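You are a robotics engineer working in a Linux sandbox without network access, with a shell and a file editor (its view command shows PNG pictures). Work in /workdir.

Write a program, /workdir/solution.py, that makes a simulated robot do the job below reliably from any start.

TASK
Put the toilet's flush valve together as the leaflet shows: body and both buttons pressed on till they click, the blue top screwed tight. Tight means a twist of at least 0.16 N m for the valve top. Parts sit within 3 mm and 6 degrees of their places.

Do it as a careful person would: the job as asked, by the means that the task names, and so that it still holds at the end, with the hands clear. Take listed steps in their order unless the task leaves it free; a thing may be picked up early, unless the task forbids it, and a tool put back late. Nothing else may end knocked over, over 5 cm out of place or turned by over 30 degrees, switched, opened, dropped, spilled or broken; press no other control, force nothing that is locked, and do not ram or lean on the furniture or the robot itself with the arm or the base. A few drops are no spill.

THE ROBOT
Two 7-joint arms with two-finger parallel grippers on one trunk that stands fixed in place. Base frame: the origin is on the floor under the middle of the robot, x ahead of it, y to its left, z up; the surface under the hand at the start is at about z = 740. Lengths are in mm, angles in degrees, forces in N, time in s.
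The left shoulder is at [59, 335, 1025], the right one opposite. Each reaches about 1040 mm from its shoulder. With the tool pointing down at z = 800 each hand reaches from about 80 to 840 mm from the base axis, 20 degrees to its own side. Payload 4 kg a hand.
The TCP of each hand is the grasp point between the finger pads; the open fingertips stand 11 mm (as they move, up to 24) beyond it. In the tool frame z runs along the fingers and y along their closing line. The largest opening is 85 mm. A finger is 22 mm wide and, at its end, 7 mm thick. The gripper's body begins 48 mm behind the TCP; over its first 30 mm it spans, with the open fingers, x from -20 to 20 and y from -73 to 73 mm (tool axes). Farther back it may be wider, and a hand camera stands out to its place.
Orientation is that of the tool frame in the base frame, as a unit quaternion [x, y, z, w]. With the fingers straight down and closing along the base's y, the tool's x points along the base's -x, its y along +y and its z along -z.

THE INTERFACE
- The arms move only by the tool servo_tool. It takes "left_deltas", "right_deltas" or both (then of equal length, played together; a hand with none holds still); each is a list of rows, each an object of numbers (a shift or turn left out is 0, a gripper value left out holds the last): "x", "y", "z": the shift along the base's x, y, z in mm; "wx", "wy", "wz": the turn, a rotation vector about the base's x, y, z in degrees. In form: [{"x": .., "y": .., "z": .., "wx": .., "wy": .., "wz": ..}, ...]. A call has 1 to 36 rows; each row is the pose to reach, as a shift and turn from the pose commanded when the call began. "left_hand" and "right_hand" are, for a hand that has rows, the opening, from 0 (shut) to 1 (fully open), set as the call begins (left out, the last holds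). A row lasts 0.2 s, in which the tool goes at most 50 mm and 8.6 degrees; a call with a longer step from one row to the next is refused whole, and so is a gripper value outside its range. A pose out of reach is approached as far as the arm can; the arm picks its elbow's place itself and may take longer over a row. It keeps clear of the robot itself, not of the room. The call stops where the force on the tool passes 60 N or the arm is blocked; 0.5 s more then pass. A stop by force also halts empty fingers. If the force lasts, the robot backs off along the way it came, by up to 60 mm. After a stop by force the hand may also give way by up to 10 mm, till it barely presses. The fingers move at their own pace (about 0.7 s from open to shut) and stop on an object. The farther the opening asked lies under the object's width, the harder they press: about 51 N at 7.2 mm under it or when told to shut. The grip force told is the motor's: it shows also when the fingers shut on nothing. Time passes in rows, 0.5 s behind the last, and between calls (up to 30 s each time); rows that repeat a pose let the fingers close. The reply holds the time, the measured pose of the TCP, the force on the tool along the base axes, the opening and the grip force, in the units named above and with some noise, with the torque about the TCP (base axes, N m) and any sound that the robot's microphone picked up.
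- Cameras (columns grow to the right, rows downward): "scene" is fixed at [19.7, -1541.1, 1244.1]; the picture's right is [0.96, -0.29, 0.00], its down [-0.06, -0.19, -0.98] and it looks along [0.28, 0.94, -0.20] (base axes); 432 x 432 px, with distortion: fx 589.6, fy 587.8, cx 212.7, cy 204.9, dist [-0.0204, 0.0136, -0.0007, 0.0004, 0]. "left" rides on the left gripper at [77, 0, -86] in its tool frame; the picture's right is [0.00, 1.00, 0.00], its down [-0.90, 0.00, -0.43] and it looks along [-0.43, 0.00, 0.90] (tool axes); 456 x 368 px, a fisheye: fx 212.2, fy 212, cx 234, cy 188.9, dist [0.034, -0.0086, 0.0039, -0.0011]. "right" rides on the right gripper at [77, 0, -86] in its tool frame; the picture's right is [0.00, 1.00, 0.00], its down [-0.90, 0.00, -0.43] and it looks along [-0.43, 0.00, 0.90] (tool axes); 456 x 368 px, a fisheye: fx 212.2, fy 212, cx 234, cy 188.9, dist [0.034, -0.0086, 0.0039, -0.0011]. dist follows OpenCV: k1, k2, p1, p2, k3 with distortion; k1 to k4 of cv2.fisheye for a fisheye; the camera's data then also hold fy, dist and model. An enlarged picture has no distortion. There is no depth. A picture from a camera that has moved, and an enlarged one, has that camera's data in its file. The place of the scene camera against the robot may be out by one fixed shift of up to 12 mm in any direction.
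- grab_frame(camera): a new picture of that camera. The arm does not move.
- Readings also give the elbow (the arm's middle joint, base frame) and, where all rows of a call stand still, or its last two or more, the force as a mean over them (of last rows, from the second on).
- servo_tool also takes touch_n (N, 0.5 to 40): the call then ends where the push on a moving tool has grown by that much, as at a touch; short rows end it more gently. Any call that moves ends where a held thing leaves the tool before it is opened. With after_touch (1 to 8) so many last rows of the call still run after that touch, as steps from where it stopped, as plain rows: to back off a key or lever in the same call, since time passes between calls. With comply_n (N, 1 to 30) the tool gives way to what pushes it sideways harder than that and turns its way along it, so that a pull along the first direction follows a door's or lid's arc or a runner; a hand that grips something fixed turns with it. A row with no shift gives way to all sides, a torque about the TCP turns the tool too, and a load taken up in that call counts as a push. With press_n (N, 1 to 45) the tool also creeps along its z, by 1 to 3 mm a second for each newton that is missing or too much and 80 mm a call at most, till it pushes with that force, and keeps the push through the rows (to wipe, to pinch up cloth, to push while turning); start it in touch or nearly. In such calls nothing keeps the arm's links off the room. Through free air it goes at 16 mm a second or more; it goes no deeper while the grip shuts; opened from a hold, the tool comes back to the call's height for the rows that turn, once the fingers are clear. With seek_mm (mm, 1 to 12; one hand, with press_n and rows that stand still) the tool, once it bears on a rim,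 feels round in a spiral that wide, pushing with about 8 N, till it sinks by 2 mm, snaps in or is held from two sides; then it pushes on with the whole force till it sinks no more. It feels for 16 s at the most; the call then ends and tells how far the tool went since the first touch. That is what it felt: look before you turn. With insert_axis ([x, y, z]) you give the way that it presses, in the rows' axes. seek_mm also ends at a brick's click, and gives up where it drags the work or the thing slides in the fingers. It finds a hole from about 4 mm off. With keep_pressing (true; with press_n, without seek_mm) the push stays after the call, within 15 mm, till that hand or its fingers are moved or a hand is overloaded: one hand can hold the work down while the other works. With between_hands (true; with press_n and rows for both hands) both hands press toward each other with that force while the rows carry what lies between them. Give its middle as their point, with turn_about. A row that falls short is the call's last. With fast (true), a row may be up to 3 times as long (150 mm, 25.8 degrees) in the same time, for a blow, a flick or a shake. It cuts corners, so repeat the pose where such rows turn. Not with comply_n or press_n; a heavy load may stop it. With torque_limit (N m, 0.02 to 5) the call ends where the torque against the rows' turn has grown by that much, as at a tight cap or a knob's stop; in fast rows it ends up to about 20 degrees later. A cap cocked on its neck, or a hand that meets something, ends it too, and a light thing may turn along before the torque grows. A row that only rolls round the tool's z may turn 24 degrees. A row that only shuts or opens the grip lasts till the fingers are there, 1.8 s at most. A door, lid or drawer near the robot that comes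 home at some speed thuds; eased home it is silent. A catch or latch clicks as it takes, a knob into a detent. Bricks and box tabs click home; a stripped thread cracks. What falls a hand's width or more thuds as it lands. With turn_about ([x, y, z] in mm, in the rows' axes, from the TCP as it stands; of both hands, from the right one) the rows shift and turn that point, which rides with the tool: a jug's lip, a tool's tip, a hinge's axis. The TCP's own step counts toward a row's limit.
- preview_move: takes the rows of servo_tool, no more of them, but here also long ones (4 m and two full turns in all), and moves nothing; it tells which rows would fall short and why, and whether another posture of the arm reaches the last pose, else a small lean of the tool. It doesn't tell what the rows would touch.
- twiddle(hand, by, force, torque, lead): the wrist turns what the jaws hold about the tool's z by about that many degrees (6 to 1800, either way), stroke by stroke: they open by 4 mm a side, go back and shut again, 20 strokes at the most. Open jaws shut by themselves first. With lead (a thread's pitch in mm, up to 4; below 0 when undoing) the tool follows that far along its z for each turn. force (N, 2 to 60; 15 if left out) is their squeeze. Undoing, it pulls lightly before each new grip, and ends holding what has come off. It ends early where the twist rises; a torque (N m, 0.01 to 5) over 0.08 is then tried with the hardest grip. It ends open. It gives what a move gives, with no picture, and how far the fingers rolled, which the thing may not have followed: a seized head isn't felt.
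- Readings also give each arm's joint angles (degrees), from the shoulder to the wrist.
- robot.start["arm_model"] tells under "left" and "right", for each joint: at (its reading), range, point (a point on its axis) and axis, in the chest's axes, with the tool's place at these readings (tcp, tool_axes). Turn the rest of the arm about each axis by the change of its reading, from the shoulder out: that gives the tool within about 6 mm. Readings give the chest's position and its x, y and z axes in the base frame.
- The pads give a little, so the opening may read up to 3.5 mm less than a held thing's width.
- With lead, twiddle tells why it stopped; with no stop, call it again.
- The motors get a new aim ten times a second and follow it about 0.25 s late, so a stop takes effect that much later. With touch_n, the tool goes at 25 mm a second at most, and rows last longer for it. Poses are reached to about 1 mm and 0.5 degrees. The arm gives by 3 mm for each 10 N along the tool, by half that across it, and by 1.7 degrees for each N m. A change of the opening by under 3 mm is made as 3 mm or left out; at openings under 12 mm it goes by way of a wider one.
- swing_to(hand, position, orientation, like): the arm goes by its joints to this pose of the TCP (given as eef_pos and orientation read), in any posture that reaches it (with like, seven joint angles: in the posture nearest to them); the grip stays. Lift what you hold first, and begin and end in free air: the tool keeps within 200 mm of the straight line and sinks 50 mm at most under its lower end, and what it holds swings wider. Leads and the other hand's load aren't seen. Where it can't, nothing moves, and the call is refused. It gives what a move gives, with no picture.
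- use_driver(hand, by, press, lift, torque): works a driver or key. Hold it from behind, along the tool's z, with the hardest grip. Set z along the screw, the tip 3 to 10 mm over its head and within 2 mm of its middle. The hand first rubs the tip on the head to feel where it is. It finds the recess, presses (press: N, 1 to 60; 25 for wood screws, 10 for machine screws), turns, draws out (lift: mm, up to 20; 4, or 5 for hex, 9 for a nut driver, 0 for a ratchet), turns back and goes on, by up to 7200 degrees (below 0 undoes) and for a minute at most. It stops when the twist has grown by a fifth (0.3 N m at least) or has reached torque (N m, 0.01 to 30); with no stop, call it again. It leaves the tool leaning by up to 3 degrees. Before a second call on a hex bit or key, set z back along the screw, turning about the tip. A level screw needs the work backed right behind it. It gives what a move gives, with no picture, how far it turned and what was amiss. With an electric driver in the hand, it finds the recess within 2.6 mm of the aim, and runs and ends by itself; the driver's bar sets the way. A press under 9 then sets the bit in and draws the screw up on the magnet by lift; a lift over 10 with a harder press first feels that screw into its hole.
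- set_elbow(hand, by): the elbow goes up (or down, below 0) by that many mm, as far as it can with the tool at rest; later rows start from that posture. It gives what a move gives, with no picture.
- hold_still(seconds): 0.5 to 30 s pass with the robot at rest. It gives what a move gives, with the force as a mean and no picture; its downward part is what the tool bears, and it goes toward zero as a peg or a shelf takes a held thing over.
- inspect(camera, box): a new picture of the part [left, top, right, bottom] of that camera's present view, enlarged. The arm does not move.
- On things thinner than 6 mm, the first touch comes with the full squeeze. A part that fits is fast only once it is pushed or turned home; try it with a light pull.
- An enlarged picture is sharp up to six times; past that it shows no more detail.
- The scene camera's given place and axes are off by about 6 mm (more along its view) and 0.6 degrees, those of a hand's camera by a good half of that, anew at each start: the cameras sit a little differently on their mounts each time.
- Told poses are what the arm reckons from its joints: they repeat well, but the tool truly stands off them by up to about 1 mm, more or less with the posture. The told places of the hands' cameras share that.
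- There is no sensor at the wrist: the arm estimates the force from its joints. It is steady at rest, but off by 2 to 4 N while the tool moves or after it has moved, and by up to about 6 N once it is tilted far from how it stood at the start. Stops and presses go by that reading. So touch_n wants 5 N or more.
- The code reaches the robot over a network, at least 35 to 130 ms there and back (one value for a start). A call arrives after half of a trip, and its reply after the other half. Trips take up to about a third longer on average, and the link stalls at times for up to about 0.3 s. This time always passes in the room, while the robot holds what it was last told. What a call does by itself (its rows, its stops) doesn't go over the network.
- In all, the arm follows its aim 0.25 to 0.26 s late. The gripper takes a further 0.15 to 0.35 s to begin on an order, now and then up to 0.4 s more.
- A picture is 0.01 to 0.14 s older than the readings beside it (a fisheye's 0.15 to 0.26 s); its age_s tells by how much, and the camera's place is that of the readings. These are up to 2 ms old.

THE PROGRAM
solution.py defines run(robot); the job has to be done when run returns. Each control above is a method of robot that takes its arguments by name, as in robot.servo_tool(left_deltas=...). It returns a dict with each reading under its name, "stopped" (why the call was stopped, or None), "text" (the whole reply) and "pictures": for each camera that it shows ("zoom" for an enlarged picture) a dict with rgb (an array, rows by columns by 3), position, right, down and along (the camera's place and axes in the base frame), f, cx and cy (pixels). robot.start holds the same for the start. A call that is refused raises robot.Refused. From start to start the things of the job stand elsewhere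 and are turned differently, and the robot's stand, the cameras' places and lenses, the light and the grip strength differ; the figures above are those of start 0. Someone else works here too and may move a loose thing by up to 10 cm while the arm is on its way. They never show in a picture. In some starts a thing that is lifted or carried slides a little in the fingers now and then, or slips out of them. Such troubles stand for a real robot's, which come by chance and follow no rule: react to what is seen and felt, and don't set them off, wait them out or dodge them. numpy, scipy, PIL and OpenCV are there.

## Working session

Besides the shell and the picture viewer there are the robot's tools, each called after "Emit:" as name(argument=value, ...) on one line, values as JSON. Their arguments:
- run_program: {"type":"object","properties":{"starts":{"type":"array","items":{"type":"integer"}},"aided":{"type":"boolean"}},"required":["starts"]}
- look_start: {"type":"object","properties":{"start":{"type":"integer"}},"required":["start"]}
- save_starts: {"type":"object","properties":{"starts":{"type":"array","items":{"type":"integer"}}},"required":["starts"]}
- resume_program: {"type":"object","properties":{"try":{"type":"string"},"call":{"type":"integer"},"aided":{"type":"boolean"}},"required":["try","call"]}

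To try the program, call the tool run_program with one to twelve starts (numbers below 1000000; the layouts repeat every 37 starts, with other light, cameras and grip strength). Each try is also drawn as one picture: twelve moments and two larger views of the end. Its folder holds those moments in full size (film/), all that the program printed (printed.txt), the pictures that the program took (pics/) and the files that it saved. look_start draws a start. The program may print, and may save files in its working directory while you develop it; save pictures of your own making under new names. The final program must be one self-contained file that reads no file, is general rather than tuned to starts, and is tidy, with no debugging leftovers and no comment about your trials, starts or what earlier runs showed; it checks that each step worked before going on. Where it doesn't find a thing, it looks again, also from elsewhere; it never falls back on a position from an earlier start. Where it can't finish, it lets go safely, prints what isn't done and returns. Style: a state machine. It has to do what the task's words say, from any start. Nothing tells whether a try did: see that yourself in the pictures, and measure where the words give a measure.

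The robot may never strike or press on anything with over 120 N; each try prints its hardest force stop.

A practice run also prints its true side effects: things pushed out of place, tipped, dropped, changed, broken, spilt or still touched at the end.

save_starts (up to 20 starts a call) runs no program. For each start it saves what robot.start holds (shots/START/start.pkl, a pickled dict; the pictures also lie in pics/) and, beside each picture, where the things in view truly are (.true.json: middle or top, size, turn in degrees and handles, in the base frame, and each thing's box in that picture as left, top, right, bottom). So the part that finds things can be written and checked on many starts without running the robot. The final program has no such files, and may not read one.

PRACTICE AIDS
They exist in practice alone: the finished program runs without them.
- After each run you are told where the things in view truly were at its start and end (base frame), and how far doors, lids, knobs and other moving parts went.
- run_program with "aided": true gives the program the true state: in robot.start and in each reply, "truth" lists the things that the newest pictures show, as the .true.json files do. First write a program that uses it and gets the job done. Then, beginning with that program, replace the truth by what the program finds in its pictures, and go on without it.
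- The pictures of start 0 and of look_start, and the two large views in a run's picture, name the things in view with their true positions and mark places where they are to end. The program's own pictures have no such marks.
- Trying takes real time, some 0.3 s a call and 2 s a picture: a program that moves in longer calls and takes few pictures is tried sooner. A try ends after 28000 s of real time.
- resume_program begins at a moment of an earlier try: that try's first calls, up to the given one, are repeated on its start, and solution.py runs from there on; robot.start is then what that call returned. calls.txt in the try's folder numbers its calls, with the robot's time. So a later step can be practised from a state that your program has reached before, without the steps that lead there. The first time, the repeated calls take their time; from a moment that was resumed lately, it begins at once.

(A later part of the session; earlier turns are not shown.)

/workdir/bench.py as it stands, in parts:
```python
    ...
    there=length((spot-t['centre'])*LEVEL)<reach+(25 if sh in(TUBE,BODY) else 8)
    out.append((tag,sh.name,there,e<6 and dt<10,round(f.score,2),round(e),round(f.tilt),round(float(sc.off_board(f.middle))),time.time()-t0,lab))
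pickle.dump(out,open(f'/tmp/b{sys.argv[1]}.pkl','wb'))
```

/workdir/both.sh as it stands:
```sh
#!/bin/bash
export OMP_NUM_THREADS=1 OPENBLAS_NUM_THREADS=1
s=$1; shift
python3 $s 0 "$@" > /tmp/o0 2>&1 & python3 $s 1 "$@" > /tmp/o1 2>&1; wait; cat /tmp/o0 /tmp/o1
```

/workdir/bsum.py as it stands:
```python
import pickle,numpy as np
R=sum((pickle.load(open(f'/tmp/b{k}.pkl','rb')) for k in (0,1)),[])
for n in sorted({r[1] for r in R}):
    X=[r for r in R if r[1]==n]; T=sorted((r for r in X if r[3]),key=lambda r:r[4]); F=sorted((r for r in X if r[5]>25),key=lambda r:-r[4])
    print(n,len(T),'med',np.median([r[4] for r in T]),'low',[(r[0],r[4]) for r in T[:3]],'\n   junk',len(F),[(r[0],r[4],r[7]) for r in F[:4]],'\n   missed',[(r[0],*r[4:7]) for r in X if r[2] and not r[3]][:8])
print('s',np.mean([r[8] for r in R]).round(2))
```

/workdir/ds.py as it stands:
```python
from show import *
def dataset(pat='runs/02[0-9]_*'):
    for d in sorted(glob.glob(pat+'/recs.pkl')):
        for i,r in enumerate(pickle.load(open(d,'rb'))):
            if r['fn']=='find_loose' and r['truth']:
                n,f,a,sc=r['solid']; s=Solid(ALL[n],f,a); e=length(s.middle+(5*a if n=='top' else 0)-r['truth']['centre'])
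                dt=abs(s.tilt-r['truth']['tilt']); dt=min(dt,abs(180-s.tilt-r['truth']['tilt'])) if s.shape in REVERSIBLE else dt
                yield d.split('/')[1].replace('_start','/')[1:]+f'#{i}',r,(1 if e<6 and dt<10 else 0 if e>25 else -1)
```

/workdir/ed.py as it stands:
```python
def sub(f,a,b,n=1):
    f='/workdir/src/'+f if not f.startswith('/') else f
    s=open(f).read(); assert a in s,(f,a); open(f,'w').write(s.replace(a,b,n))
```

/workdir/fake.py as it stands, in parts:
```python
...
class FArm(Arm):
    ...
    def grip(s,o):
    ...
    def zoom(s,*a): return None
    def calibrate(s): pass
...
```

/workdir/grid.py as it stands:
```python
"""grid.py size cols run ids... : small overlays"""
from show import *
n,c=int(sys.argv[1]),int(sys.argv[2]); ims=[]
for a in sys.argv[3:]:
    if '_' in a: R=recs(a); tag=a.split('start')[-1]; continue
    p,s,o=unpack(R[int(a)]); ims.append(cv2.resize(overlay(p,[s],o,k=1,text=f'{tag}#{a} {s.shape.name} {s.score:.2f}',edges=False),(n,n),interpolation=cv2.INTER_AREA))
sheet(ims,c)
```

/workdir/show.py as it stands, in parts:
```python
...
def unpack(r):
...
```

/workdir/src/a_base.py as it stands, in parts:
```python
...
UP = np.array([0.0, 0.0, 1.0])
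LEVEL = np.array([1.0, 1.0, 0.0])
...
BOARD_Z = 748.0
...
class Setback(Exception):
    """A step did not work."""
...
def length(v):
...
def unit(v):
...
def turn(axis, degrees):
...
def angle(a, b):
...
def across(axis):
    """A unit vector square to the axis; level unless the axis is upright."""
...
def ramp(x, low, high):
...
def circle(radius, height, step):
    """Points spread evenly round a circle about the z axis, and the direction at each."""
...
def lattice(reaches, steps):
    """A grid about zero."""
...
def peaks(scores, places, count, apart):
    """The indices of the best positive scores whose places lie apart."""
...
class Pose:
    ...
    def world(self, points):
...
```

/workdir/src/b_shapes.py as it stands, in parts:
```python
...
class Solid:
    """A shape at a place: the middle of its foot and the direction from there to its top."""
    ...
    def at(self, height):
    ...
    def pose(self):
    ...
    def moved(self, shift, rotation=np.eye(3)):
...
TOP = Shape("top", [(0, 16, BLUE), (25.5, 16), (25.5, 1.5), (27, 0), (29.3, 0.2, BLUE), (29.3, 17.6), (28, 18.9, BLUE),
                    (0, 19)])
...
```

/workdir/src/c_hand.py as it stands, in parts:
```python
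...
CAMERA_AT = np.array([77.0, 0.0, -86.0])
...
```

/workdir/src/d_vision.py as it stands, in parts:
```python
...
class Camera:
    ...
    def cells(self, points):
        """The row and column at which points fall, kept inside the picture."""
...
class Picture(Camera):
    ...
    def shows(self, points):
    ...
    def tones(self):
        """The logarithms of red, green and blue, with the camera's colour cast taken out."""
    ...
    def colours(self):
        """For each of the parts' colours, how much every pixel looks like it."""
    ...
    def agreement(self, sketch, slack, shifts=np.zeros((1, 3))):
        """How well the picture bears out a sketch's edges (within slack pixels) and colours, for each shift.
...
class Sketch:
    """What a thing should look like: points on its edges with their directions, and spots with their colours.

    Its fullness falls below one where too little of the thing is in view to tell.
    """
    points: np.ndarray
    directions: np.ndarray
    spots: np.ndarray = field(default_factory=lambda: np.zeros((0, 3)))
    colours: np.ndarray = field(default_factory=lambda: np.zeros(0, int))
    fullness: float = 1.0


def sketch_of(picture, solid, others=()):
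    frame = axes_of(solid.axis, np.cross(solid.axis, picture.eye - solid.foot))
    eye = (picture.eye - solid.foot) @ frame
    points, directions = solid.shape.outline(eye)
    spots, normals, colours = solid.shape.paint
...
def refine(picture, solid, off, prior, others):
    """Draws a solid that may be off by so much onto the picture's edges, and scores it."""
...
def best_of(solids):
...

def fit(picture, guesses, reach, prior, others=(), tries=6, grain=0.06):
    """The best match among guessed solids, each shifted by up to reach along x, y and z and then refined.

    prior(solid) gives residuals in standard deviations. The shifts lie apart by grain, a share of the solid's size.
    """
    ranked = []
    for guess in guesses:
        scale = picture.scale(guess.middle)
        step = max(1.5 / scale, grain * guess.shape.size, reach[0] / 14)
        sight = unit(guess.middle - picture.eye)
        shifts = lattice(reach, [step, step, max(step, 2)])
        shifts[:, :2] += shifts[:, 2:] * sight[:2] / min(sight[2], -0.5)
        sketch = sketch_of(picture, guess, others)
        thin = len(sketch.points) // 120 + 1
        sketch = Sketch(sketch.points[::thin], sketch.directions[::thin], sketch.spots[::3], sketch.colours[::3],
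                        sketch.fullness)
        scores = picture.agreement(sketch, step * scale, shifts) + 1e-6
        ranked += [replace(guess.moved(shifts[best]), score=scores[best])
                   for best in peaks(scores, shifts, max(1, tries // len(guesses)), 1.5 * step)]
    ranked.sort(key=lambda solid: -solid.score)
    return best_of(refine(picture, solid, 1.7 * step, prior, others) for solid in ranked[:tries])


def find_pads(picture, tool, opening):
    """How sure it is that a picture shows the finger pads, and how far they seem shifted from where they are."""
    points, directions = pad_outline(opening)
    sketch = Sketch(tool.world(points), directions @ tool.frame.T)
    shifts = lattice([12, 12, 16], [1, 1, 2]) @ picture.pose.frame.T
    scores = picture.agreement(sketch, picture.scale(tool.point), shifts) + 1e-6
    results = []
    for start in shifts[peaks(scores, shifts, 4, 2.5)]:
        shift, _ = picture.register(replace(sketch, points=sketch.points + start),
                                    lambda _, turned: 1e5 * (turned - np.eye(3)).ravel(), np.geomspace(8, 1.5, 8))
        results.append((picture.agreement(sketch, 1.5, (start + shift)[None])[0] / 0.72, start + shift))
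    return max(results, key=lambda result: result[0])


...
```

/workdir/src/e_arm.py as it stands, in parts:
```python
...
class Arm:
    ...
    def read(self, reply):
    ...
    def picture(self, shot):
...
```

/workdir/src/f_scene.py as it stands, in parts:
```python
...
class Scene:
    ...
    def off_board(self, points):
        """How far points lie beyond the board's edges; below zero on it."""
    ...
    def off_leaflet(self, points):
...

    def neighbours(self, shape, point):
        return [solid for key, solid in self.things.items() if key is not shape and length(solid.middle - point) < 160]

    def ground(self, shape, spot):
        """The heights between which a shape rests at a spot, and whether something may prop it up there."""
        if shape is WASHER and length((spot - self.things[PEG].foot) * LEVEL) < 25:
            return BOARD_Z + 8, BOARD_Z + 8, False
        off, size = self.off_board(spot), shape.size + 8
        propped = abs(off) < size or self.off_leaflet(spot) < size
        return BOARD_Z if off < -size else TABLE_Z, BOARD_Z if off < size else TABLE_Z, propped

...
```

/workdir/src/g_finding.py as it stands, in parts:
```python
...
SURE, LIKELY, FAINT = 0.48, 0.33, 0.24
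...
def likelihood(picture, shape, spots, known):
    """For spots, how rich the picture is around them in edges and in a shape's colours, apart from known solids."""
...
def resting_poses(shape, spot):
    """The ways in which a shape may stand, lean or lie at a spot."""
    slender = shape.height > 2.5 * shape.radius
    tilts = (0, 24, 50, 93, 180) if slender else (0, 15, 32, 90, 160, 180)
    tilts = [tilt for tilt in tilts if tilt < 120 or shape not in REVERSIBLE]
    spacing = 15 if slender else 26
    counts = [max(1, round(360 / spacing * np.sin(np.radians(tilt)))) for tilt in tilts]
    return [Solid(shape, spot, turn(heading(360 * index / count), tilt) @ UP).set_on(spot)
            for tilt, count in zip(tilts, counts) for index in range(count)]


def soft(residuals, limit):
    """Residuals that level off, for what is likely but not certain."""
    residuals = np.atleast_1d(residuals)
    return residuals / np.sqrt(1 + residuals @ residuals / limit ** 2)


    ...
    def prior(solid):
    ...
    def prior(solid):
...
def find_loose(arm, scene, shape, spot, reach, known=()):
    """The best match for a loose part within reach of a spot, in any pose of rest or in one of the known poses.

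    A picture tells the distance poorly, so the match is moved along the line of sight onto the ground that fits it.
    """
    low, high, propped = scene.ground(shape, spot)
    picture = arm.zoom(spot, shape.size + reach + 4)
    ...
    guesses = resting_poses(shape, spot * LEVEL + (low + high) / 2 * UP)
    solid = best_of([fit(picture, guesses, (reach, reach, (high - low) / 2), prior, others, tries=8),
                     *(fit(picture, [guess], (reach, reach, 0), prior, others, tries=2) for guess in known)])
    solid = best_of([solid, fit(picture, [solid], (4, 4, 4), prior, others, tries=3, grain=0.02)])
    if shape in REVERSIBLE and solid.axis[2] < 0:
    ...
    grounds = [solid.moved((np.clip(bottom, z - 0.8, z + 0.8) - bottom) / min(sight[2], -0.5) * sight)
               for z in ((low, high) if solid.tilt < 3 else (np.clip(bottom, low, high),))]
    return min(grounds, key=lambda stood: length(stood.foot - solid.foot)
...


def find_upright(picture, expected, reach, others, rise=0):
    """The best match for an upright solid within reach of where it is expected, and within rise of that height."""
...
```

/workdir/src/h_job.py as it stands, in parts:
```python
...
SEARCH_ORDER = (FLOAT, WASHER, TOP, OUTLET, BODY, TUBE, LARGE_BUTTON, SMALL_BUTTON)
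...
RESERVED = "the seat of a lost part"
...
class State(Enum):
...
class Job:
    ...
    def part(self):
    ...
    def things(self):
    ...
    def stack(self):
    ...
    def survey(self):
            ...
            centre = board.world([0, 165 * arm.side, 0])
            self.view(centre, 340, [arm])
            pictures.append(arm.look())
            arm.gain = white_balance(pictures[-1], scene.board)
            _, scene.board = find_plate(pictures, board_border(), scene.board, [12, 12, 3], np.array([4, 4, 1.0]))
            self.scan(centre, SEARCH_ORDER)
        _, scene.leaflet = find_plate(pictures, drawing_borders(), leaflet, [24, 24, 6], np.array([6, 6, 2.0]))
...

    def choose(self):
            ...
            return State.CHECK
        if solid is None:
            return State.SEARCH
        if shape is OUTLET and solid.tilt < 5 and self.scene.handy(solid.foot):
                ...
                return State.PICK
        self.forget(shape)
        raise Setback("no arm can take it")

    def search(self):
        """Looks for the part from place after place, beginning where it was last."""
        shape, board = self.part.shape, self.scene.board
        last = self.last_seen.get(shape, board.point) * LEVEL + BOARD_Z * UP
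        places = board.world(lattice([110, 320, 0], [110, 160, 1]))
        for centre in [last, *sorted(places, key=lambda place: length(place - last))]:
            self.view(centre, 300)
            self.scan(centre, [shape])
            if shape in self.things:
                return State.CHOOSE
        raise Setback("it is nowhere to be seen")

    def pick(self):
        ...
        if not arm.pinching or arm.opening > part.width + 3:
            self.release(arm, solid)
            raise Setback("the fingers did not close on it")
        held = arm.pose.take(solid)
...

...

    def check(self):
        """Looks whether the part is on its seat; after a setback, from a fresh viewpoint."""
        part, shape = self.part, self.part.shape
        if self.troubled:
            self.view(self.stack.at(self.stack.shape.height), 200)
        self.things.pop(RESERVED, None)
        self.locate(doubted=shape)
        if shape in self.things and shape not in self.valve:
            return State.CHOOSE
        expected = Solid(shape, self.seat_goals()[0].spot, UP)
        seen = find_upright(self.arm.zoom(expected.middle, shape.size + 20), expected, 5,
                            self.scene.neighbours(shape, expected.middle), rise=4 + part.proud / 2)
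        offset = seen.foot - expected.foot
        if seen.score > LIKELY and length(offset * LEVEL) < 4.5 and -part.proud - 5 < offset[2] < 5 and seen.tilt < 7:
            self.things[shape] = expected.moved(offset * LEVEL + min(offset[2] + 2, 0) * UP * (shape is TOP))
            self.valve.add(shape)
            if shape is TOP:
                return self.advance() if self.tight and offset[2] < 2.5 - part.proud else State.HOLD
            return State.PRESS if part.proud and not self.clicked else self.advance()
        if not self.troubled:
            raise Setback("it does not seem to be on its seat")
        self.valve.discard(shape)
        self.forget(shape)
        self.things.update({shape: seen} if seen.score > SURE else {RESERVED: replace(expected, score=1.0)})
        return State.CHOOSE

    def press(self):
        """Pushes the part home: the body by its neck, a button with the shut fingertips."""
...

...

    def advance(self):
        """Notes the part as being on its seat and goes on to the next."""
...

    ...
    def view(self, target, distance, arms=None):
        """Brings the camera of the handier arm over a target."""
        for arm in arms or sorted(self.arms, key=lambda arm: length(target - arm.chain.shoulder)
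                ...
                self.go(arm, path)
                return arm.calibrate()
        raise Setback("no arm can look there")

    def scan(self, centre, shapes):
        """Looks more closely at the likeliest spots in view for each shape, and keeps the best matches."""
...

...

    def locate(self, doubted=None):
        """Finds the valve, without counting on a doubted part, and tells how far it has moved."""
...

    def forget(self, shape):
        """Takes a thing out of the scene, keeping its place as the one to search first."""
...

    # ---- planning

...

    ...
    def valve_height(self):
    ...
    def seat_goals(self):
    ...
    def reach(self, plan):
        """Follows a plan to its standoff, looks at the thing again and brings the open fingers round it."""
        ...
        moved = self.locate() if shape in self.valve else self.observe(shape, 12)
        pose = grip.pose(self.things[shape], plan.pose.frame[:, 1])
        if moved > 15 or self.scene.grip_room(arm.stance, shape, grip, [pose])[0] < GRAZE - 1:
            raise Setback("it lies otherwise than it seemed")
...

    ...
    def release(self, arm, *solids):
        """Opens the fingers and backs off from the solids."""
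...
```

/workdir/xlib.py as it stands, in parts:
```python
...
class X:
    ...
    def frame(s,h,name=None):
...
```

```bash
cd /workdir && python3 - <<'E'
from ed import sub
s=open('src/d_vision.py').read()
a=s.index('def fit(picture'); b=s.index('def find_pads')
s=s[:a]+'''def slide(picture, guesses, reach, others, count, grain):
    """The best few places for guessed solids within reach along x, y and z, each with how far it may be off.

    The places tried lie apart by grain, a share of the solid's size.
    """
    ranked = []
    for guess in guesses:
        scale = picture.scale(guess.middle)
        step = max(1.5 / scale, grain * guess.shape.size, reach[0] / 14)
        sight = unit(guess.middle - picture.eye)
        shifts = lattice(reach, [step, step, max(step, 2)])
        shifts[:, :2] += shifts[:, 2:] * sight[:2] / min(sight[2], -0.5)
        scores = picture.agreement(sketch_of(picture, guess, others).thinned(), step * scale, shifts) + 1e-6
        ranked += [(replace(guess.moved(shifts[best]), score=scores[best]), 1.7 * step)
                   for best in peaks(scores, shifts, max(1, count // len(guesses)), 1.5 * step)]
    return sorted(ranked, key=lambda match: -match[0].score)[:count]


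def fit(picture, guesses, reach, prior, others=(), tries=6, grain=0.06):
    """The best match among guessed solids, slid and then refined; prior(solid) gives residuals in deviations."""
    return best_of(refine(picture, solid, off, prior, others)
                   for solid, off in slide(picture, guesses, reach, others, tries, grain))


'''+s[b:]
open('src/d_vision.py','w').write(s)
sub('d_vision.py','''    fullness: float = 1.0

''','''    fullness: float = 1.0

    def thinned(self):
        every = len(self.points) // 120 + 1
        return Sketch(self.points[::every], self.directions[::every], self.spots[::3], self.colours[::3], self.fullness)

''')
sub('g_finding.py','''    solid = best_of([fit(picture, guesses, (reach, reach, (high - low) / 2), prior, others, tries=8),
                     *(fit''','''    rough = slide(picture, guesses, (reach, reach, (high - low) / 2), others, 8, 0.06)
    solid = best_of([*(fit(picture, wobbled(guess), (off, off, 2), prior, others, 1, 0.03) for guess, off in rough),
                     *(fit''')
sub('g_finding.py','''def soft(''','''def wobbled(solid):
    """A solid in the poses that lie between one of the resting poses and the next."""
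    spins = (0,) if abs(solid.axis[2]) > 0.99 else (0, -7, 7)
    tips = (0, -7, 7) if 0.2 < abs(solid.axis[2]) < 0.99 else (0,)
    turns = [turn(UP, spin) @ turn(across(solid.axis), tip) for spin, tip in product(spins, tips)]
    return [solid.moved(solid.middle - turned @ solid.middle, turned) for turned in turns]


def soft(''')
sub('g_finding.py','(0, 24, 50, 93, 180)','(0, 24, 48, 72, 93, 180)')
sub('/workdir/bench.py','round(f.score,2)','round(float(f.score),2)')
E
time ./both.sh bench.py tube; python3 bsum.py
```

```text
tube 28 med 0.715 low [('21/12#25', 0.41), ('21/12#23', 0.56), ('21/12#27', 0.58)] 
   junk 55 [('20/3#3', 0.41, 82), ('20/38#5', 0.33, 51), ('21/16#9', 0.31, 33), ('21/6#64', 0.31, 56)] 
   missed [('21/12#30', 0.28, 60, 91), ('21/12#15', 0.55, 9, 64)]
s 1.35
real	1m0.612s
user	1m52.523s
sys	0m0.464s
```

```bash
cd /workdir && python3 - <<'E'
from ed import sub
sub('g_finding.py','def wobbled(solid):\n    """A solid in the poses that lie between one of the resting poses and the next."""','def wobbled(solid, by):\n    """A solid as it is, and turned a little in the ways that its pose of rest allows."""')
sub('g_finding.py','(0,) if abs(solid.axis[2]) > 0.99 else (0, -7, 7)','(0,) if abs(solid.axis[2]) > 0.99 else (0, -by, by)')
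sub('g_finding.py','(0, -7, 7) if 0.2','(0, -by, by) if 0.2')
sub('g_finding.py','wobbled(guess), (off','wobbled(guess, 7), (off')
sub('g_finding.py','fit(picture, [solid], (4, 4, 4), prior, others, tries=3, grain=0.02)','fit(picture, wobbled(solid, 4), (4, 4, 4), prior, others, 3, 0.02)')
E
time ./both.sh bench.py; python3 bsum.py; cp /tmp/b0.pkl /tmp/A0.pkl; cp /tmp/b1.pkl /tmp/A1.pkl
```

```text
body 21 med 0.77 low [('20/5#59', 0.57), ('20/5#60', 0.6), ('21/18#35', 0.61)] 
   junk 18 [('21/16#66', 0.59, 97), ('21/16#67', 0.47, 106), ('21/16#73', 0.42, 110), ('21/12#13', 0.29, 55)] 
   missed [('21/16#56', 0.46, 21, 179)]
float 20 med 0.855 low [('21/18#0', 0.68), ('20/5#0', 0.77), ('21/12#0', 0.79)] 
   junk 0 [] 
   missed []
large button 20 med 0.765 low [('20/4#90', 0.61), ('21/16#21', 0.62), ('21/16#23', 0.67)] 
   junk 30 [('20/4#9', 0.38, 194), ('21/18#73', 0.37, 8), ('21/18#87', 0.37, 21), ('21/18#78', 0.37, 25)] 
   missed [('21/12#8', 0.25, 7, 87)]
outlet 15 med 0.65 low [('21/12#2', 0.49), ('20/5#4', 0.52), ('20/38#2', 0.59)] 
   junk 1 [('21/16#4', 0.2, 156)] 
   missed []
small button 36 med 0.555 low [('21/10#101', 0.27), ('20/4#13', 0.36), ('20/4#74', 0.36)] 
   junk 73 [('21/19#110', 0.46, 39), ('21/10#78', 0.42, 116), ('21/16#16', 0.39, 23), ('20/4#70', 0.37, -8)] 
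   missed [('21/18#6', 0.24, 2, 91), ('20/4#16', 0.51, 10, 87)]
top 20 med 0.695 low [('21/16#20', 0.62), ('21/19#41', 0.63), ('21/10#11', 0.63)] 
   junk 3 [('21/16#3', 0.22, -12), ('21/19#2', 0.17, -38), ('21/19#3', 0.09, -11)] 
   missed []
tube 28 med 0.715 low [('21/12#25', 0.49), ('21/12#23', 0.56), ('21/12#27', 0.58)] 
   junk 55 [('20/3#3', 0.41, 82), ('20/38#5', 0.32, 51), ('21/16#9', 0.31, 33), ('21/6#64', 0.31, 56)] 
   missed [('21/12#30', 0.24, 58, 94), ('21/12#15', 0.55, 9, 64)]
washer 29 med 0.88 low [('21/12#1', 0.49), ('20/5#28', 0.73), ('21/6#1', 0.76)] 
   junk 0 [] 
   missed []
s 1.16
real	3m45.080s
user	7m4.642s
sys	0m6.444s
```

```bash
cd /workdir && python3 grid.py 270 6 021_start16 66 67 73 16 021_start19 110 021_start10 78 101 020_start4 70 13 74 16 9 021_start18 6 73 021_start12 8 020_start3 3 021_start12 1 2
```

```text
(no output)
```

View /workdir/m.png

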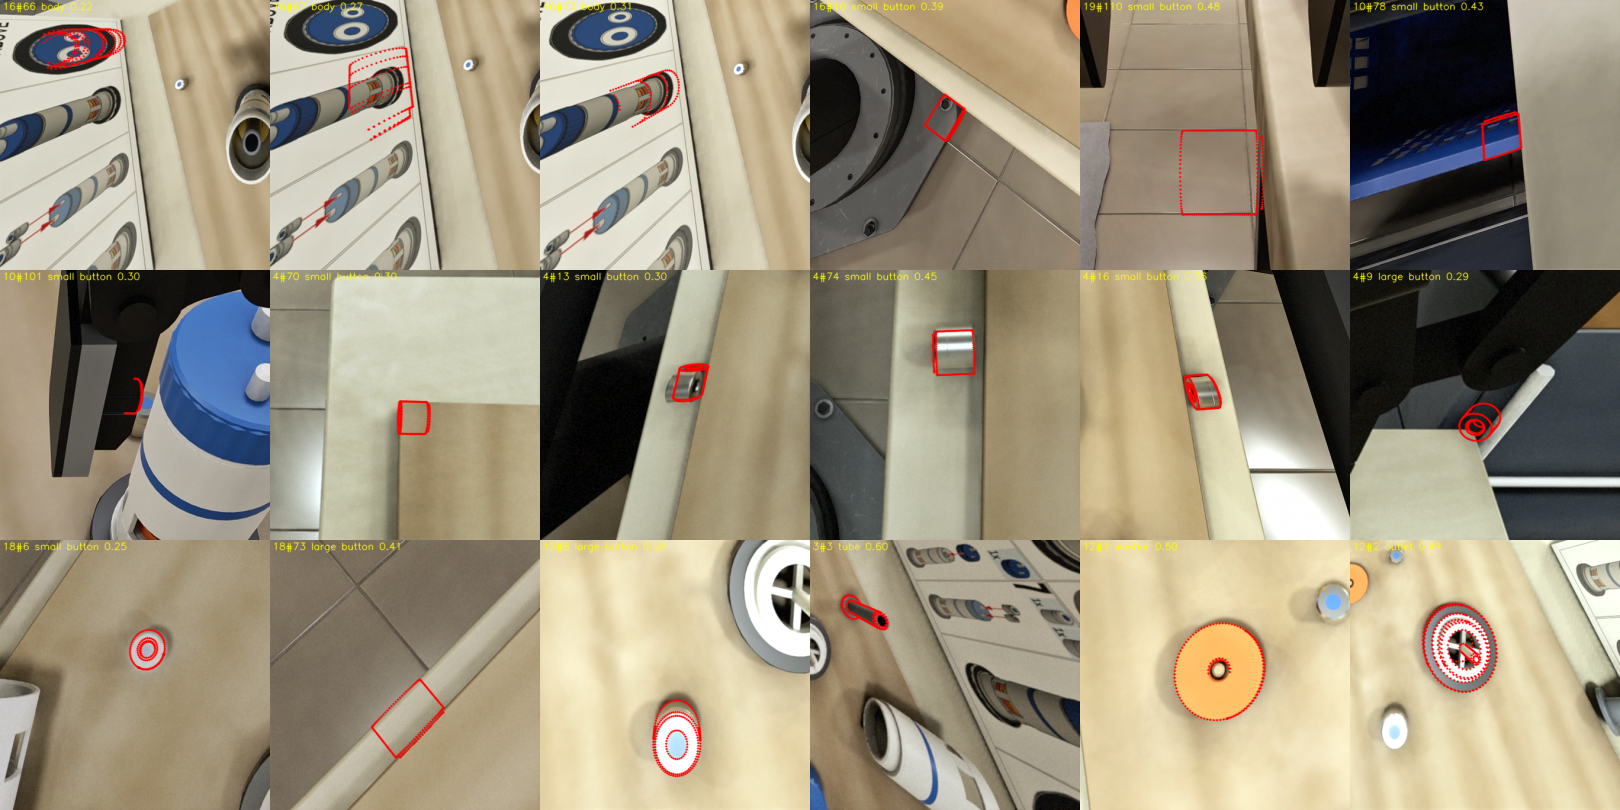

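```bash
cd /workdir && cat > t19.py <<'E'
from ds import *
rows=[]
for tag,r,lab in dataset():
    if 'button' in r['solid'][0] and lab>=0:
        p,s,o=unpack(r)
        pts=np.vstack([circle(s.shape.radius,h,2)[0] for h in (3,6,8.5,11,14)]); n=unit(pts*LEVEL)@s.pose.frame.T; w=s.pose.world(pts)
        f=((n*unit(p.eye-w)).sum(-1)>.45)&p.shows(w)
        if f.sum()<8: continue
        g=cv2.GaussianBlur(p.tones[1],(0,0),1.5); gr=np.hypot(cv2.Sobel(g,-1,1,0),cv2.Sobel(g,-1,0,1))/8*p.scale(s.middle)
        c=p.cells(w[f]); sc=p.agreement(sketch_of(p,s,o),1.5)[0]
        rows.append((lab,abs(s.tilt-90)<20,tag,s.shape.name[0],round(float(sc),2),np.round(np.percentile(gr[c],[25,50,75]),3).tolist(),round(float(np.median(p.tones[0][c]-p.tones[2][c])),2)))
for lab,ly in ((1,True),(0,True)):
    print('true' if lab else 'junk')
    for r in sorted((r for r in rows if r[:2]==(lab,ly)),key=lambda r:-r[4])[:22]: print('  ',*r[2:])
U=np.array([r[5] for r in rows if r[:2]==(1,False)]); print('upright',len(U),np.percentile(U[:,1],[5,25,50,75]))
E
python3 t19.py
```

```text
true
   20/4#68 s 0.76 [0.108, 0.195, 0.364] 0.23
   21/7#17 s 0.67 [0.039, 0.095, 0.263] 0.33
   20/4#77 s 0.54 [0.215, 0.377, 0.699] 0.31
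   20/4#63 s 0.53 [0.063, 0.119, 0.372] 0.2
   21/7#55 s 0.52 [0.114, 0.369, 0.632] 0.42
   20/4#52 s 0.49 [0.042, 0.122, 0.5] 0.18
   20/4#53 s 0.48 [0.05, 0.116, 0.259] 0.19
   20/4#69 s 0.48 [0.044, 0.127, 0.242] 0.19
   20/4#55 s 0.46 [0.03, 0.131, 0.301] 0.19
   20/4#74 s 0.46 [0.056, 0.126, 0.28] 0.21
   20/4#64 s 0.44 [0.059, 0.121, 0.339] 0.2
   20/4#65 s 0.42 [0.039, 0.089, 0.336] 0.15
   20/4#57 s 0.41 [0.061, 0.114, 0.37] 0.2
   20/4#73 s 0.41 [0.058, 0.125, 0.331] 0.19
   21/7#16 s 0.4 [0.036, 0.123, 0.264] 0.31
   20/4#61 s 0.39 [0.052, 0.123, 0.411] 0.2
   20/4#12 s 0.31 [0.036, 0.059, 0.097] 0.2
   20/4#72 s 0.27 [0.059, 0.196, 0.345] 0.12
junk
   21/19#110 s 0.48 [0.013, 0.02, 0.032] 0.3
   21/10#78 s 0.43 [0.043, 0.086, 0.148] -0.78
   21/10#94 s 0.43 [0.04, 0.065, 0.181] -0.08
   21/10#89 s 0.41 [0.032, 0.071, 0.256] 0.33
   21/16#16 s 0.41 [0.015, 0.04, 0.183] 0.09
   21/18#76 l 0.39 [0.035, 0.05, 0.079] 0.51
   21/10#60 s 0.38 [0.065, 0.254, 0.555] 0.24
   21/18#73 l 0.36 [0.013, 0.019, 0.033] 0.31
   21/19#107 s 0.36 [0.029, 0.052, 0.086] 0.31
   21/10#61 s 0.35 [0.018, 0.073, 0.167] 0.22
   21/10#86 s 0.35 [0.037, 0.129, 0.206] -0.64
   21/18#83 l 0.35 [0.057, 0.087, 0.239] 0.47
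   21/19#71 s 0.35 [0.015, 0.027, 0.066] 0.31
   21/19#84 s 0.35 [0.025, 0.043, 0.067] 0.32
   20/3#9 s 0.34 [0.011, 0.015, 0.026] 0.32
   21/10#68 s 0.34 [0.075, 0.132, 0.266] 0.78
   21/12#10 l 0.34 [0.003, 0.007, 0.026] 0.19
   21/19#55 s 0.34 [0.007, 0.01, 0.015] 0.52
   21/19#101 s 0.34 [0.059, 0.073, 0.098] 0.22
   20/5#16 s 0.33 [0.021, 0.058, 0.221] 0.19
   21/10#69 s 0.33 [0.04, 0.06, 0.113] -0.22
   21/10#92 s 0.33 [0.056, 0.114, 0.269] -1.41
upright 9 [0.0386 0.065  0.073  0.091 ]
```

```bash
cd /workdir && python3 - <<'E'
from ed import sub
sub('f_scene.py','''    def neighbours(self''','''    def plausible(self, points):
        """How well a loose part may lie at points: less so far off the board, and not at all in the leaflet."""
        return ramp(self.off_leaflet(points), -5, 0) * (1 - 0.5 * ramp(self.off_board(points), 45, 110))

    def neighbours(self''')
sub('h_job.py','''        if solid is None:
            return State.SEARCH''','''        if solid is None or solid.score < SURE:
            return State.SEARCH''')
sub('h_job.py','''        self.forget(shape)
        raise Setback("no arm can take it")''','''        self.doubt(shape)
        raise Setback("no arm can take it")''')
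sub('h_job.py','''        """Looks for the part from place after place, beginning where it was last."""
        shape, board = self.part.shape, self.scene.board
        last = self.last_seen.get(shape, board.point) * LEVEL + BOARD_Z * UP
        places = board.world(lattice([110, 320, 0], [110, 160, 1]))
        for centre in [last, *sorted(places, key=lambda place: length(place - last))]:
            self.view(centre, 300)
            self.scan(centre, [shape])
            if shape in self.things:
                return State.CHOOSE
''','''        """Looks for the part from place after place, beginning where it was last, until it is found for sure."""
        shape, board = self.part.shape, self.scene.board
        last = self.last_seen.get(shape, board.point) * LEVEL + BOARD_Z * UP
        places = board.world(lattice([110, 320, 0], [110, 160, 1]))
        places = sorted(places, key=lambda place: length(place - last) + 400 * (self.scene.off_board(place) > 0))
        if self.confirm(shape):
            return State.CHOOSE
        for centre in [last, *places]:
            if self.view(centre, 300):
                self.scan(centre, [shape], FAINT)
            if self.confirm(shape):
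                return State.CHOOSE
''')
sub('h_job.py','''            self.view(centre, 340, [arm])
            pictures''','''            self.view(centre, 340, [arm])
            pictures''')
sub('h_job.py','self.scan(centre, SEARCH_ORDER)','self.scan(centre, SEARCH_ORDER, LIKELY)')
sub('h_job.py','''        """Brings the camera of the handier arm over a target."""''','''        """Brings the camera of the handier arm over a target, and tells whether that could be done."""''')
sub('h_job.py','''                return arm.calibrate()
        raise Setback("no arm can look there")
''','''                arm.calibrate()
                return True
        return False
''')
s=open('src/h_job.py').read()
a=s.index('    def scan(self'); b=s.index('    def locate(self')
s=s[:a]+'''    def promise(self, shape, spots):
        """How far to trust a sight of a shape at spots: for less wherever one has come to nothing."""
        refuted = sum(length((spots - spot) * LEVEL) < shape.size for key, spot in self.false_spots if key is shape)
        return self.scene.plausible(spots) * 0.8 ** refuted

    def scan(self, centre, shapes, least):
        """Looks more closely at the likeliest spots in view for each shape, and keeps the best matches."""
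        scene, overview = self.scene, self.arm.zoom(centre, 0.63 * length(self.arm.pose.world(CAMERA_AT) - centre))
        ground = scene.board.world(lattice([260, 440, 0], [4, 4, 1]))
        for shape in shapes:
            spots = ground + min(shape.height / 2, 20) * UP
            known = [solid for key, solid in self.things.items() if key in self.valve or solid.score > SURE]
            scores = likelihood(overview, shape, spots, known) * self.promise(shape, spots) ** 2
            for spot in spots[peaks(scores * (scores > 0.1), spots, 4, 1.2 * shape.size)]:
                best = self.things[shape].score if shape in self.things else least
                if best > SURE:
                    break
                solid = find_loose(self.arm, scene, shape, spot, 0.8 * shape.size + 6)
                merit = solid.score * self.promise(shape, solid.middle)
                if merit > best:
                    self.things[shape] = replace(solid, score=merit)
                else:
                    self.false_spots.append((shape, spot))

    def confirm(self, shape):
        """Whether a loose part is found for sure; a doubtful match has to stand a look from close by."""
        if shape in self.things and self.things[shape].score < SURE:
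            if self.view(self.things[shape].middle, 150 + shape.size):
                self.observe(shape, 14, LIKELY, SURE)
            else:
                self.doubt(shape)
        return shape in self.things

    def observe(self, shape, reach, same=FAINT, other=LIKELY):
        """Looks again at a loose part and tells how far it is from where it was thought to be.

        It takes one score to find it in the same place, and another to find it elsewhere.
        """
        known = self.things[shape]
        seen = find_loose(self.arm, self.scene, shape, known.middle, reach, [known])
        if seen.score < (same if length(seen.middle - known.middle) < 7 else other):
            self.doubt(shape)
            return np.inf
        self.things[shape] = replace(seen, score=1.0)
        return length(seen.middle - known.middle) + angle(seen.axis, known.axis)

'''+s[b:]
open('src/h_job.py','w').write(s)
sub('h_job.py','''    # ---- planning''','''    def doubt(self, shape):
        """Forgets a match that has come to nothing."""
        self.false_spots.append((shape, self.forget(shape).middle))

    # ---- planning''')
sub('h_job.py','''        pose = grip.pose(self.things[shape], plan.pose.frame[:, 1])
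''','''        if shape not in self.things:
            raise Setback("it is not where it was")
        pose = grip.pose(self.things[shape], plan.pose.frame[:, 1])
''')
sub('h_job.py','''            self.release(arm, solid)
            raise Setback("the fingers did not close on it")''','''            self.false_spots.append((part.shape, solid.middle))
            self.release(arm, solid)
            raise Setback("the fingers did not close on it")''')
E
grep -n "score" src/h_job.py | head -30; cat fake.py | head -60
```

```text
149:        if solid is None or solid.score < SURE:
236:        if seen.score > LIKELY and length(offset * LEVEL) < 4.5 and -part.proud - 5 < offset[2] < 5 and seen.tilt < 7:
246:        self.things.update({shape: seen} if seen.score > SURE else {RESERVED: replace(expected, score=1.0)})
352:            known = [solid for key, solid in self.things.items() if key in self.valve or solid.score > SURE]
353:            scores = likelihood(overview, shape, spots, known) * self.promise(shape, spots) ** 2
354:            for spot in spots[peaks(scores * (scores > 0.1), spots, 4, 1.2 * shape.size)]:
355:                best = self.things[shape].score if shape in self.things else least
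359:                merit = solid.score * self.promise(shape, solid.middle)
361:                    self.things[shape] = replace(solid, score=merit)
367:        if shape in self.things and self.things[shape].score < SURE:
377:        It takes one score to find it in the same place, and another to find it elsewhere.
381:        if seen.score < (same if length(seen.middle - known.middle) < 7 else other):
384:        self.things[shape] = replace(seen, score=1.0)
397:            if reach < 120 and seen.score > (FAINT if length(shift) < 3 else LIKELY):
404:            if stems[0].score > LIKELY:
"""Planner test: the job with true layouts, emulated joints and no vision.  fake.py k n [drop]"""
import vis,sys
from vis import *
from truth import start,truth
SH={s.name:s for s in (OUTLET,WASHER,TUBE,FLOAT,BODY,TOP,LARGE_BUTTON,SMALL_BUTTON)}
def tsolid(name,t,sc):
    sh=SH[name]; c=np.array(t['centre'],float); yaw=t['yaw']-(90 if 'button' in name else 0)
    if t['tilt']>40: a=turn(heading(yaw+90),t['tilt'])@UP
    else:
        out=sc.board.local(c)/[145,280,1e9]; d=sc.board.frame[:,int(abs(out[1])>abs(out[0]))]*np.sign(out[np.argmax(abs(out))])
        a=turn(np.cross(UP,d),t['tilt'])@UP
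    if name=='tube' and t['tilt']==48: a=turn(sc.leaflet.frame[:,1],48)@UP
    return Solid(sh,c-a*(14.5 if sh is TOP else sh.height/2),a,.8)
class FArm(Arm):
    rowsn=0
    def servo(s,path,**o):
        c=s.chain.follow(s.joints,path)
        if c is None: LOG.append('!JOINTS'); c=[s.joints]
        s.joints=c[-1]; s.pose=s.aim=path[-1]; FArm.rowsn+=len(path)*(1 if not o else 1)+3
    def travel(s,path): s.servo(path)
    def feel(s,pose,force=6.5):
        a=s.aim; n=length(pose.point-a.point)
        hit=s.held is not None or J.state in('press',) and s.pose.gap(pose)<14
        s.servo(a.line(pose.shifted(6*UP) if s.held is not None else pose)); FArm.rowsn+=n/3; return hit
    def push(s,*a): s.snaps+=1; return True
    def grip(s,o):
        s.asked=o; s.opening=o+.3; FArm.rowsn+=7
        if J.state in('pick','hold') and o<J.part.width-1 and (J.state=='pick' or o<50): s.opening=J.part.width
    def pause(s): pass
    def screw(s,*a): s.servo([s.aim.backed(-5.2)]); return True
    def swing(s,st): LOG.append('swing'); s.joints=st.joints; s.pose=s.aim=st.pose
    def zoom(s,*a): return None
    def calibrate(s): pass
def floose(arm,scene,shape,spot,reach,known=()):
    k=known[0]
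    if J.state=='set_down':
        if k.tilt<50: return Solid(shape,k.foot*LEVEL+748*UP,UP,.8)
        return Solid(shape,k.foot,unit(k.axis*LEVEL),.8).set_on(k.middle*LEVEL+748*UP)
    return replace(k,score=.8)
vis.find_loose=floose
vis.find_upright=lambda p,e,*a,**k: replace(e,score=.8).moved(-9.2*UP*(J.tight and e.shape is TOP))
vis.find_stems=lambda p,top,o:(Solid(LARGE_STEM,top.at(19)+12*heading(40),UP,.8),Solid(SMALL_STEM,top.at(19)-16*heading(40),UP,.8))
vis.find_load=lambda arm: arm.held
RealArm=Arm; vis.Arm=FArm
class FJob(Job):
    def survey(s):
        T=truth(N); b=T['board']; board=Pose(np.array([*b['centre'][:2],748.]),turn(UP,b['yaw']+90))
        P=[a.picture(a.lens) for a in s.arms]
        _,leaf=find_plate(P,drawing_borders(),Pose(board.world([220,-130,-8]),board.frame),[90,160,21],np.array([8,8,3.]))
        s.scene=sc=Scene([a.chain.shoulder for a in s.arms],board,leaf)
        for k in SH: sc.things[SH[k]]=tsolid(k,T[k],sc)
        if DROP:
            rng=np.random.default_rng(N+100*DROP)
            for sh in (WASHER,TUBE,FLOAT,BODY,TOP,LARGE_BUTTON,SMALL_BUTTON):
                del sc.things[sh]
                for _ in range(200):
                    spot=board.world([rng.uniform(-130,130),rng.uniform(-260,260),0]); tilt=rng.choice([0,90,90,180] if sh not in REVERSIBLE else [0,90] if sh is FLOAT else [0])
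                    x=Solid(sh,spot,turn(heading(rng.uniform(0,360)),tilt+(5 if sh is TUBE and tilt==90 else 0))@UP,.8).set_on(spot)
                    if sh is TOP and tilt==180: x=Solid(sh,spot,turn(heading(rng.uniform(0,360)),160)@UP,.8).set_on(spot)
                    if min(o.distance(x.skin).min() for o in sc.things.values())>8: break
```

```bash
cd /workdir && grep -c "def confirm" src/h_job.py && python3 - <<'E'
from ed import sub
sub('h_job.py','''            scores = likelihood(overview, shape, spots, known) * self.promise(shape, spots) ** 2
            for spot in spots[peaks(scores * (scores > 0.1), spots, 4, 1.2 * shape.size)]:''','''            scores = likelihood(overview, shape, spots, known)
            scores *= (scores > (0.5 if shape.size > 20 else 0.1)) * self.promise(shape, spots) ** 2
            for spot in spots[peaks(scores, spots, 4, 1.2 * shape.size)]:''')
s=open('src/h_job.py').read()
a=s.index('    def check(self'); b=s.index('    def press(self')
s=s[:a]+'''    def check(self):
        """Looks whether the part is on its seat; after a setback, from a fresh viewpoint."""
        part, shape = self.part, self.part.shape
        if self.troubled:
            self.view(self.stack.at(self.stack.shape.height), 200)
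        self.things.pop(RESERVED, None)
        self.locate(doubted=None if self.clicked else shape)
        if shape in self.things and shape not in self.valve:
            return State.CHOOSE
        if shape in self.valve and self.clicked:
            return self.advance()
        expected = Solid(shape, self.seat_goals()[0].spot, UP)
        seen = find_upright(self.arm.zoom(expected.middle, shape.size + 20), expected, 5,
                            self.scene.neighbours(shape, expected.middle), rise=4 + part.proud / 2)
        offset = seen.foot - expected.foot
        seated = seen.score > LIKELY and length(offset * LEVEL) < 4.5 and offset[2] < 7 and seen.tilt < 7
        if not seated and not self.troubled:
            raise Setback("it does not seem to be on its seat")
        if shape is TOP and self.tight and (not seated or offset[2] < 2.5 - part.proud):
            return self.advance()
        if not seated:
            return self.miss(expected)
        self.things[shape] = expected.moved(offset * LEVEL + min(offset[2] + 2, 0) * UP * (shape is TOP))
        self.valve.add(shape)
        return State.HOLD if shape is TOP else State.PRESS if part.proud else self.advance()

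'''+s[b:]
open('src/h_job.py','w').write(s)
sub('h_job.py','''    def advance(self):''','''    def miss(self, expected):
        """Notes that the part is not on its seat. Unless it is seen perched on the valve, room is kept for it there."""
        shape = expected.shape
        self.valve.discard(shape)
        self.forget(shape)
        rise = (self.valve_height() - expected.foot[2]) / 2 * UP
        seen = find_loose(self.arm, self.scene, shape, expected.middle + rise, 24)
        self.things.update({shape: seen} if seen.score > SURE else {RESERVED: replace(expected, score=1.0)})
        return State.CHOOSE

    def advance(self):''')
sub('f_scene.py','''        off, size = self.off_board(spot), shape.size + 8
''','''        off, size, bottom = self.off_board(spot), shape.size + 8, spot[2] - shape.height / 2
        if spot[2] > BOARD_Z + size:
            return max(bottom - 50, BOARD_Z + 12), bottom + 50, True
''')
sub('g_finding.py','''for z in ((low, high) if solid.tilt < 3 else (np.clip(bottom, low, high),))]''','''for z in ((low, high) if solid.tilt < 3 and high <= BOARD_Z else (np.clip(bottom, low, high),))]''')
sub('d_vision.py','[step, step, max(step, 2)]','[step, step, max(step, 2, reach[2] / 6)]')
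E
./build.sh dev_log.py; grep -h "upright top" runs/02[01]*/log.txt | cut -c1-100 | head -30
```

```text
1
  #51 upright top 0.68 [518.0,26.0,878.0] err [0.7,0.4,-0.6] tilt 0.7/0
  #55 upright top 0.73 [517.0,26.0,870.0] err [-0.6,-1.8,-0.1] tilt 0.6/0
  #43 upright top 0.66 [536.0,-162.0,879.0] err [0.7,-1.1,-0.1] tilt 0.6/0
  #47 upright top 0.66 [533.0,-163.0,870.0] err [-2.2,-0.9,0.2] tilt 0.5/0
  #44 upright top 0.69 [439.0,141.0,879.0] err [1.5,0.1,-0.2] tilt 0.6/0
  #48 upright top 0.66 [437.0,140.0,870.0] err [-0.2,-0.6,-0.4] tilt 0.5/0
  #72 upright top 0.71 [500.0,-44.0,879.0] err [-0.4,-0.7,0.3] tilt 0.2/0
  #76 upright top 0.69 [499.0,-45.0,871.0] err [0.2,-0.8,0.6] tilt 0.1/0
  #50 upright top 0.66 [538.0,99.0,879.0] err [-0.1,-0.2,0.1] tilt 0.1/0
  #54 upright top 0.71 [537.0,100.0,870.0] err [0.3,0.7,-0.3] tilt 0.1/0
  #52 upright top 0.65 [511.0,-70.0,879.0] err [1.0,1.0,-0.3] tilt 0.4/0
  #56 upright top 0.70 [511.0,-72.0,870.0] err [1.4,-0.6,0.4] tilt 0.4/0
  #49 upright top 0.70 [639.0,-22.0,879.0] err [0.4,-0.5,0.1] tilt 0.4/0
  #53 upright top 0.72 [638.0,-22.0,870.0] err [0.2,0.6,-0.2] tilt 0.9/0
  #45 upright top 0.67 [417.0,11.0,879.0] err [-0.2,0.1,-0.2] tilt 0.7/0
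  #49 upright top 0.72 [414.0,12.0,870.0] err [-1.8,1.1,0.2] tilt 0.6/0
  #47 upright top 0.64 [589.0,72.0,879.0] err [-0.4,0.0,-0.3] tilt 0.6/0
  #51 upright top 0.68 [589.0,72.0,872.0] err [1.0,-0.4,1.7] tilt 0.3/0
```

```bash
cd /workdir && sed -n '60,100p' fake.py; python3 - <<'E'
from ed import sub
sub('/workdir/fake.py',"        if J.state in('pick','hold') and","        if J.state=='press' and 30<o<50: s.opening=50\n        if J.state in('pick','hold') and")
E
time ./both.sh fake.py "[0,16]"
```

```text
                    if min(o.distance(x.skin).min() for o in sc.things.values())>8: break
                sc.things[sh]=x
        for a in s.arms: s.view(board.world([0,165*a.side,0]),340,[a])
        return State.CHOOSE
    def search(s): s.things[s.part.shape]=s.lost; return State.CHOOSE
    def forget(s,shape): s.lost=Job.forget(s,shape); return s.lost
    def run(s):
        state=State.SURVEY
        while state is not State.FINISH:
            s.state=state.name.lower(); t0=time.time()
            try:
                nxt=getattr(s,s.state)()
                if state is State.PICK: LOG.append(f'{s.part.shape.name[:3]}:{s.arm.name[0]}{s.plan.grip.lean}'+(f'/{s.plan.grip.depth}' if s.plan.grip.depth!=s.part.depths[0] else ''))
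                if state is State.SET_DOWN: LOG.append('relay')
                if state is State.HOLD: LOG.append('hold:'+s.arm.name[0])
                if time.time()-t0>8: LOG.append(f'({s.state} {time.time()-t0:.0f}s)')
                state=nxt
            except Setback as e:
                LOG.append(f'[{s.part.shape.name[:3]} {s.state}: {e}]'); s.setbacks[s.part]+=4; s.troubled=state
                state=State.RECOVER if s.setbacks[s.part]<8 else State.FINISH
        s.state='finish'; vis.print=lambda t: LOG.append('' if 'assembled' in t else t); s.finish()
if __name__=='__main__':
  DROP=int(sys.argv[3]) if len(sys.argv)>3 else 0
  for N in (eval(sys.argv[2]) if len(sys.argv)>2 else list(range(20)))[int(sys.argv[1])::2]:
    class R: start=start(N); Refused=KeyError
    LOG=[]; FArm.rowsn=0; t0=time.time(); J=FJob(R); J.run()
    print(N,*LOG,f'{FArm.rowsn*.2:.0f}s cpu{time.time()-t0:.0f}',flush=True)
0 was:r0 tub:r0 flo:l0 bod:l60 top:l0 hold:l sma:r0 lar:r0  237s cpu10
16 was:r0 tub:l20 flo:l0 bod:l-60 top:r45 hold:r swing sma:l20/4 lar:l20/4  251s cpu11
real	0m12.593s
user	0m21.264s
sys	0m0.697s
```

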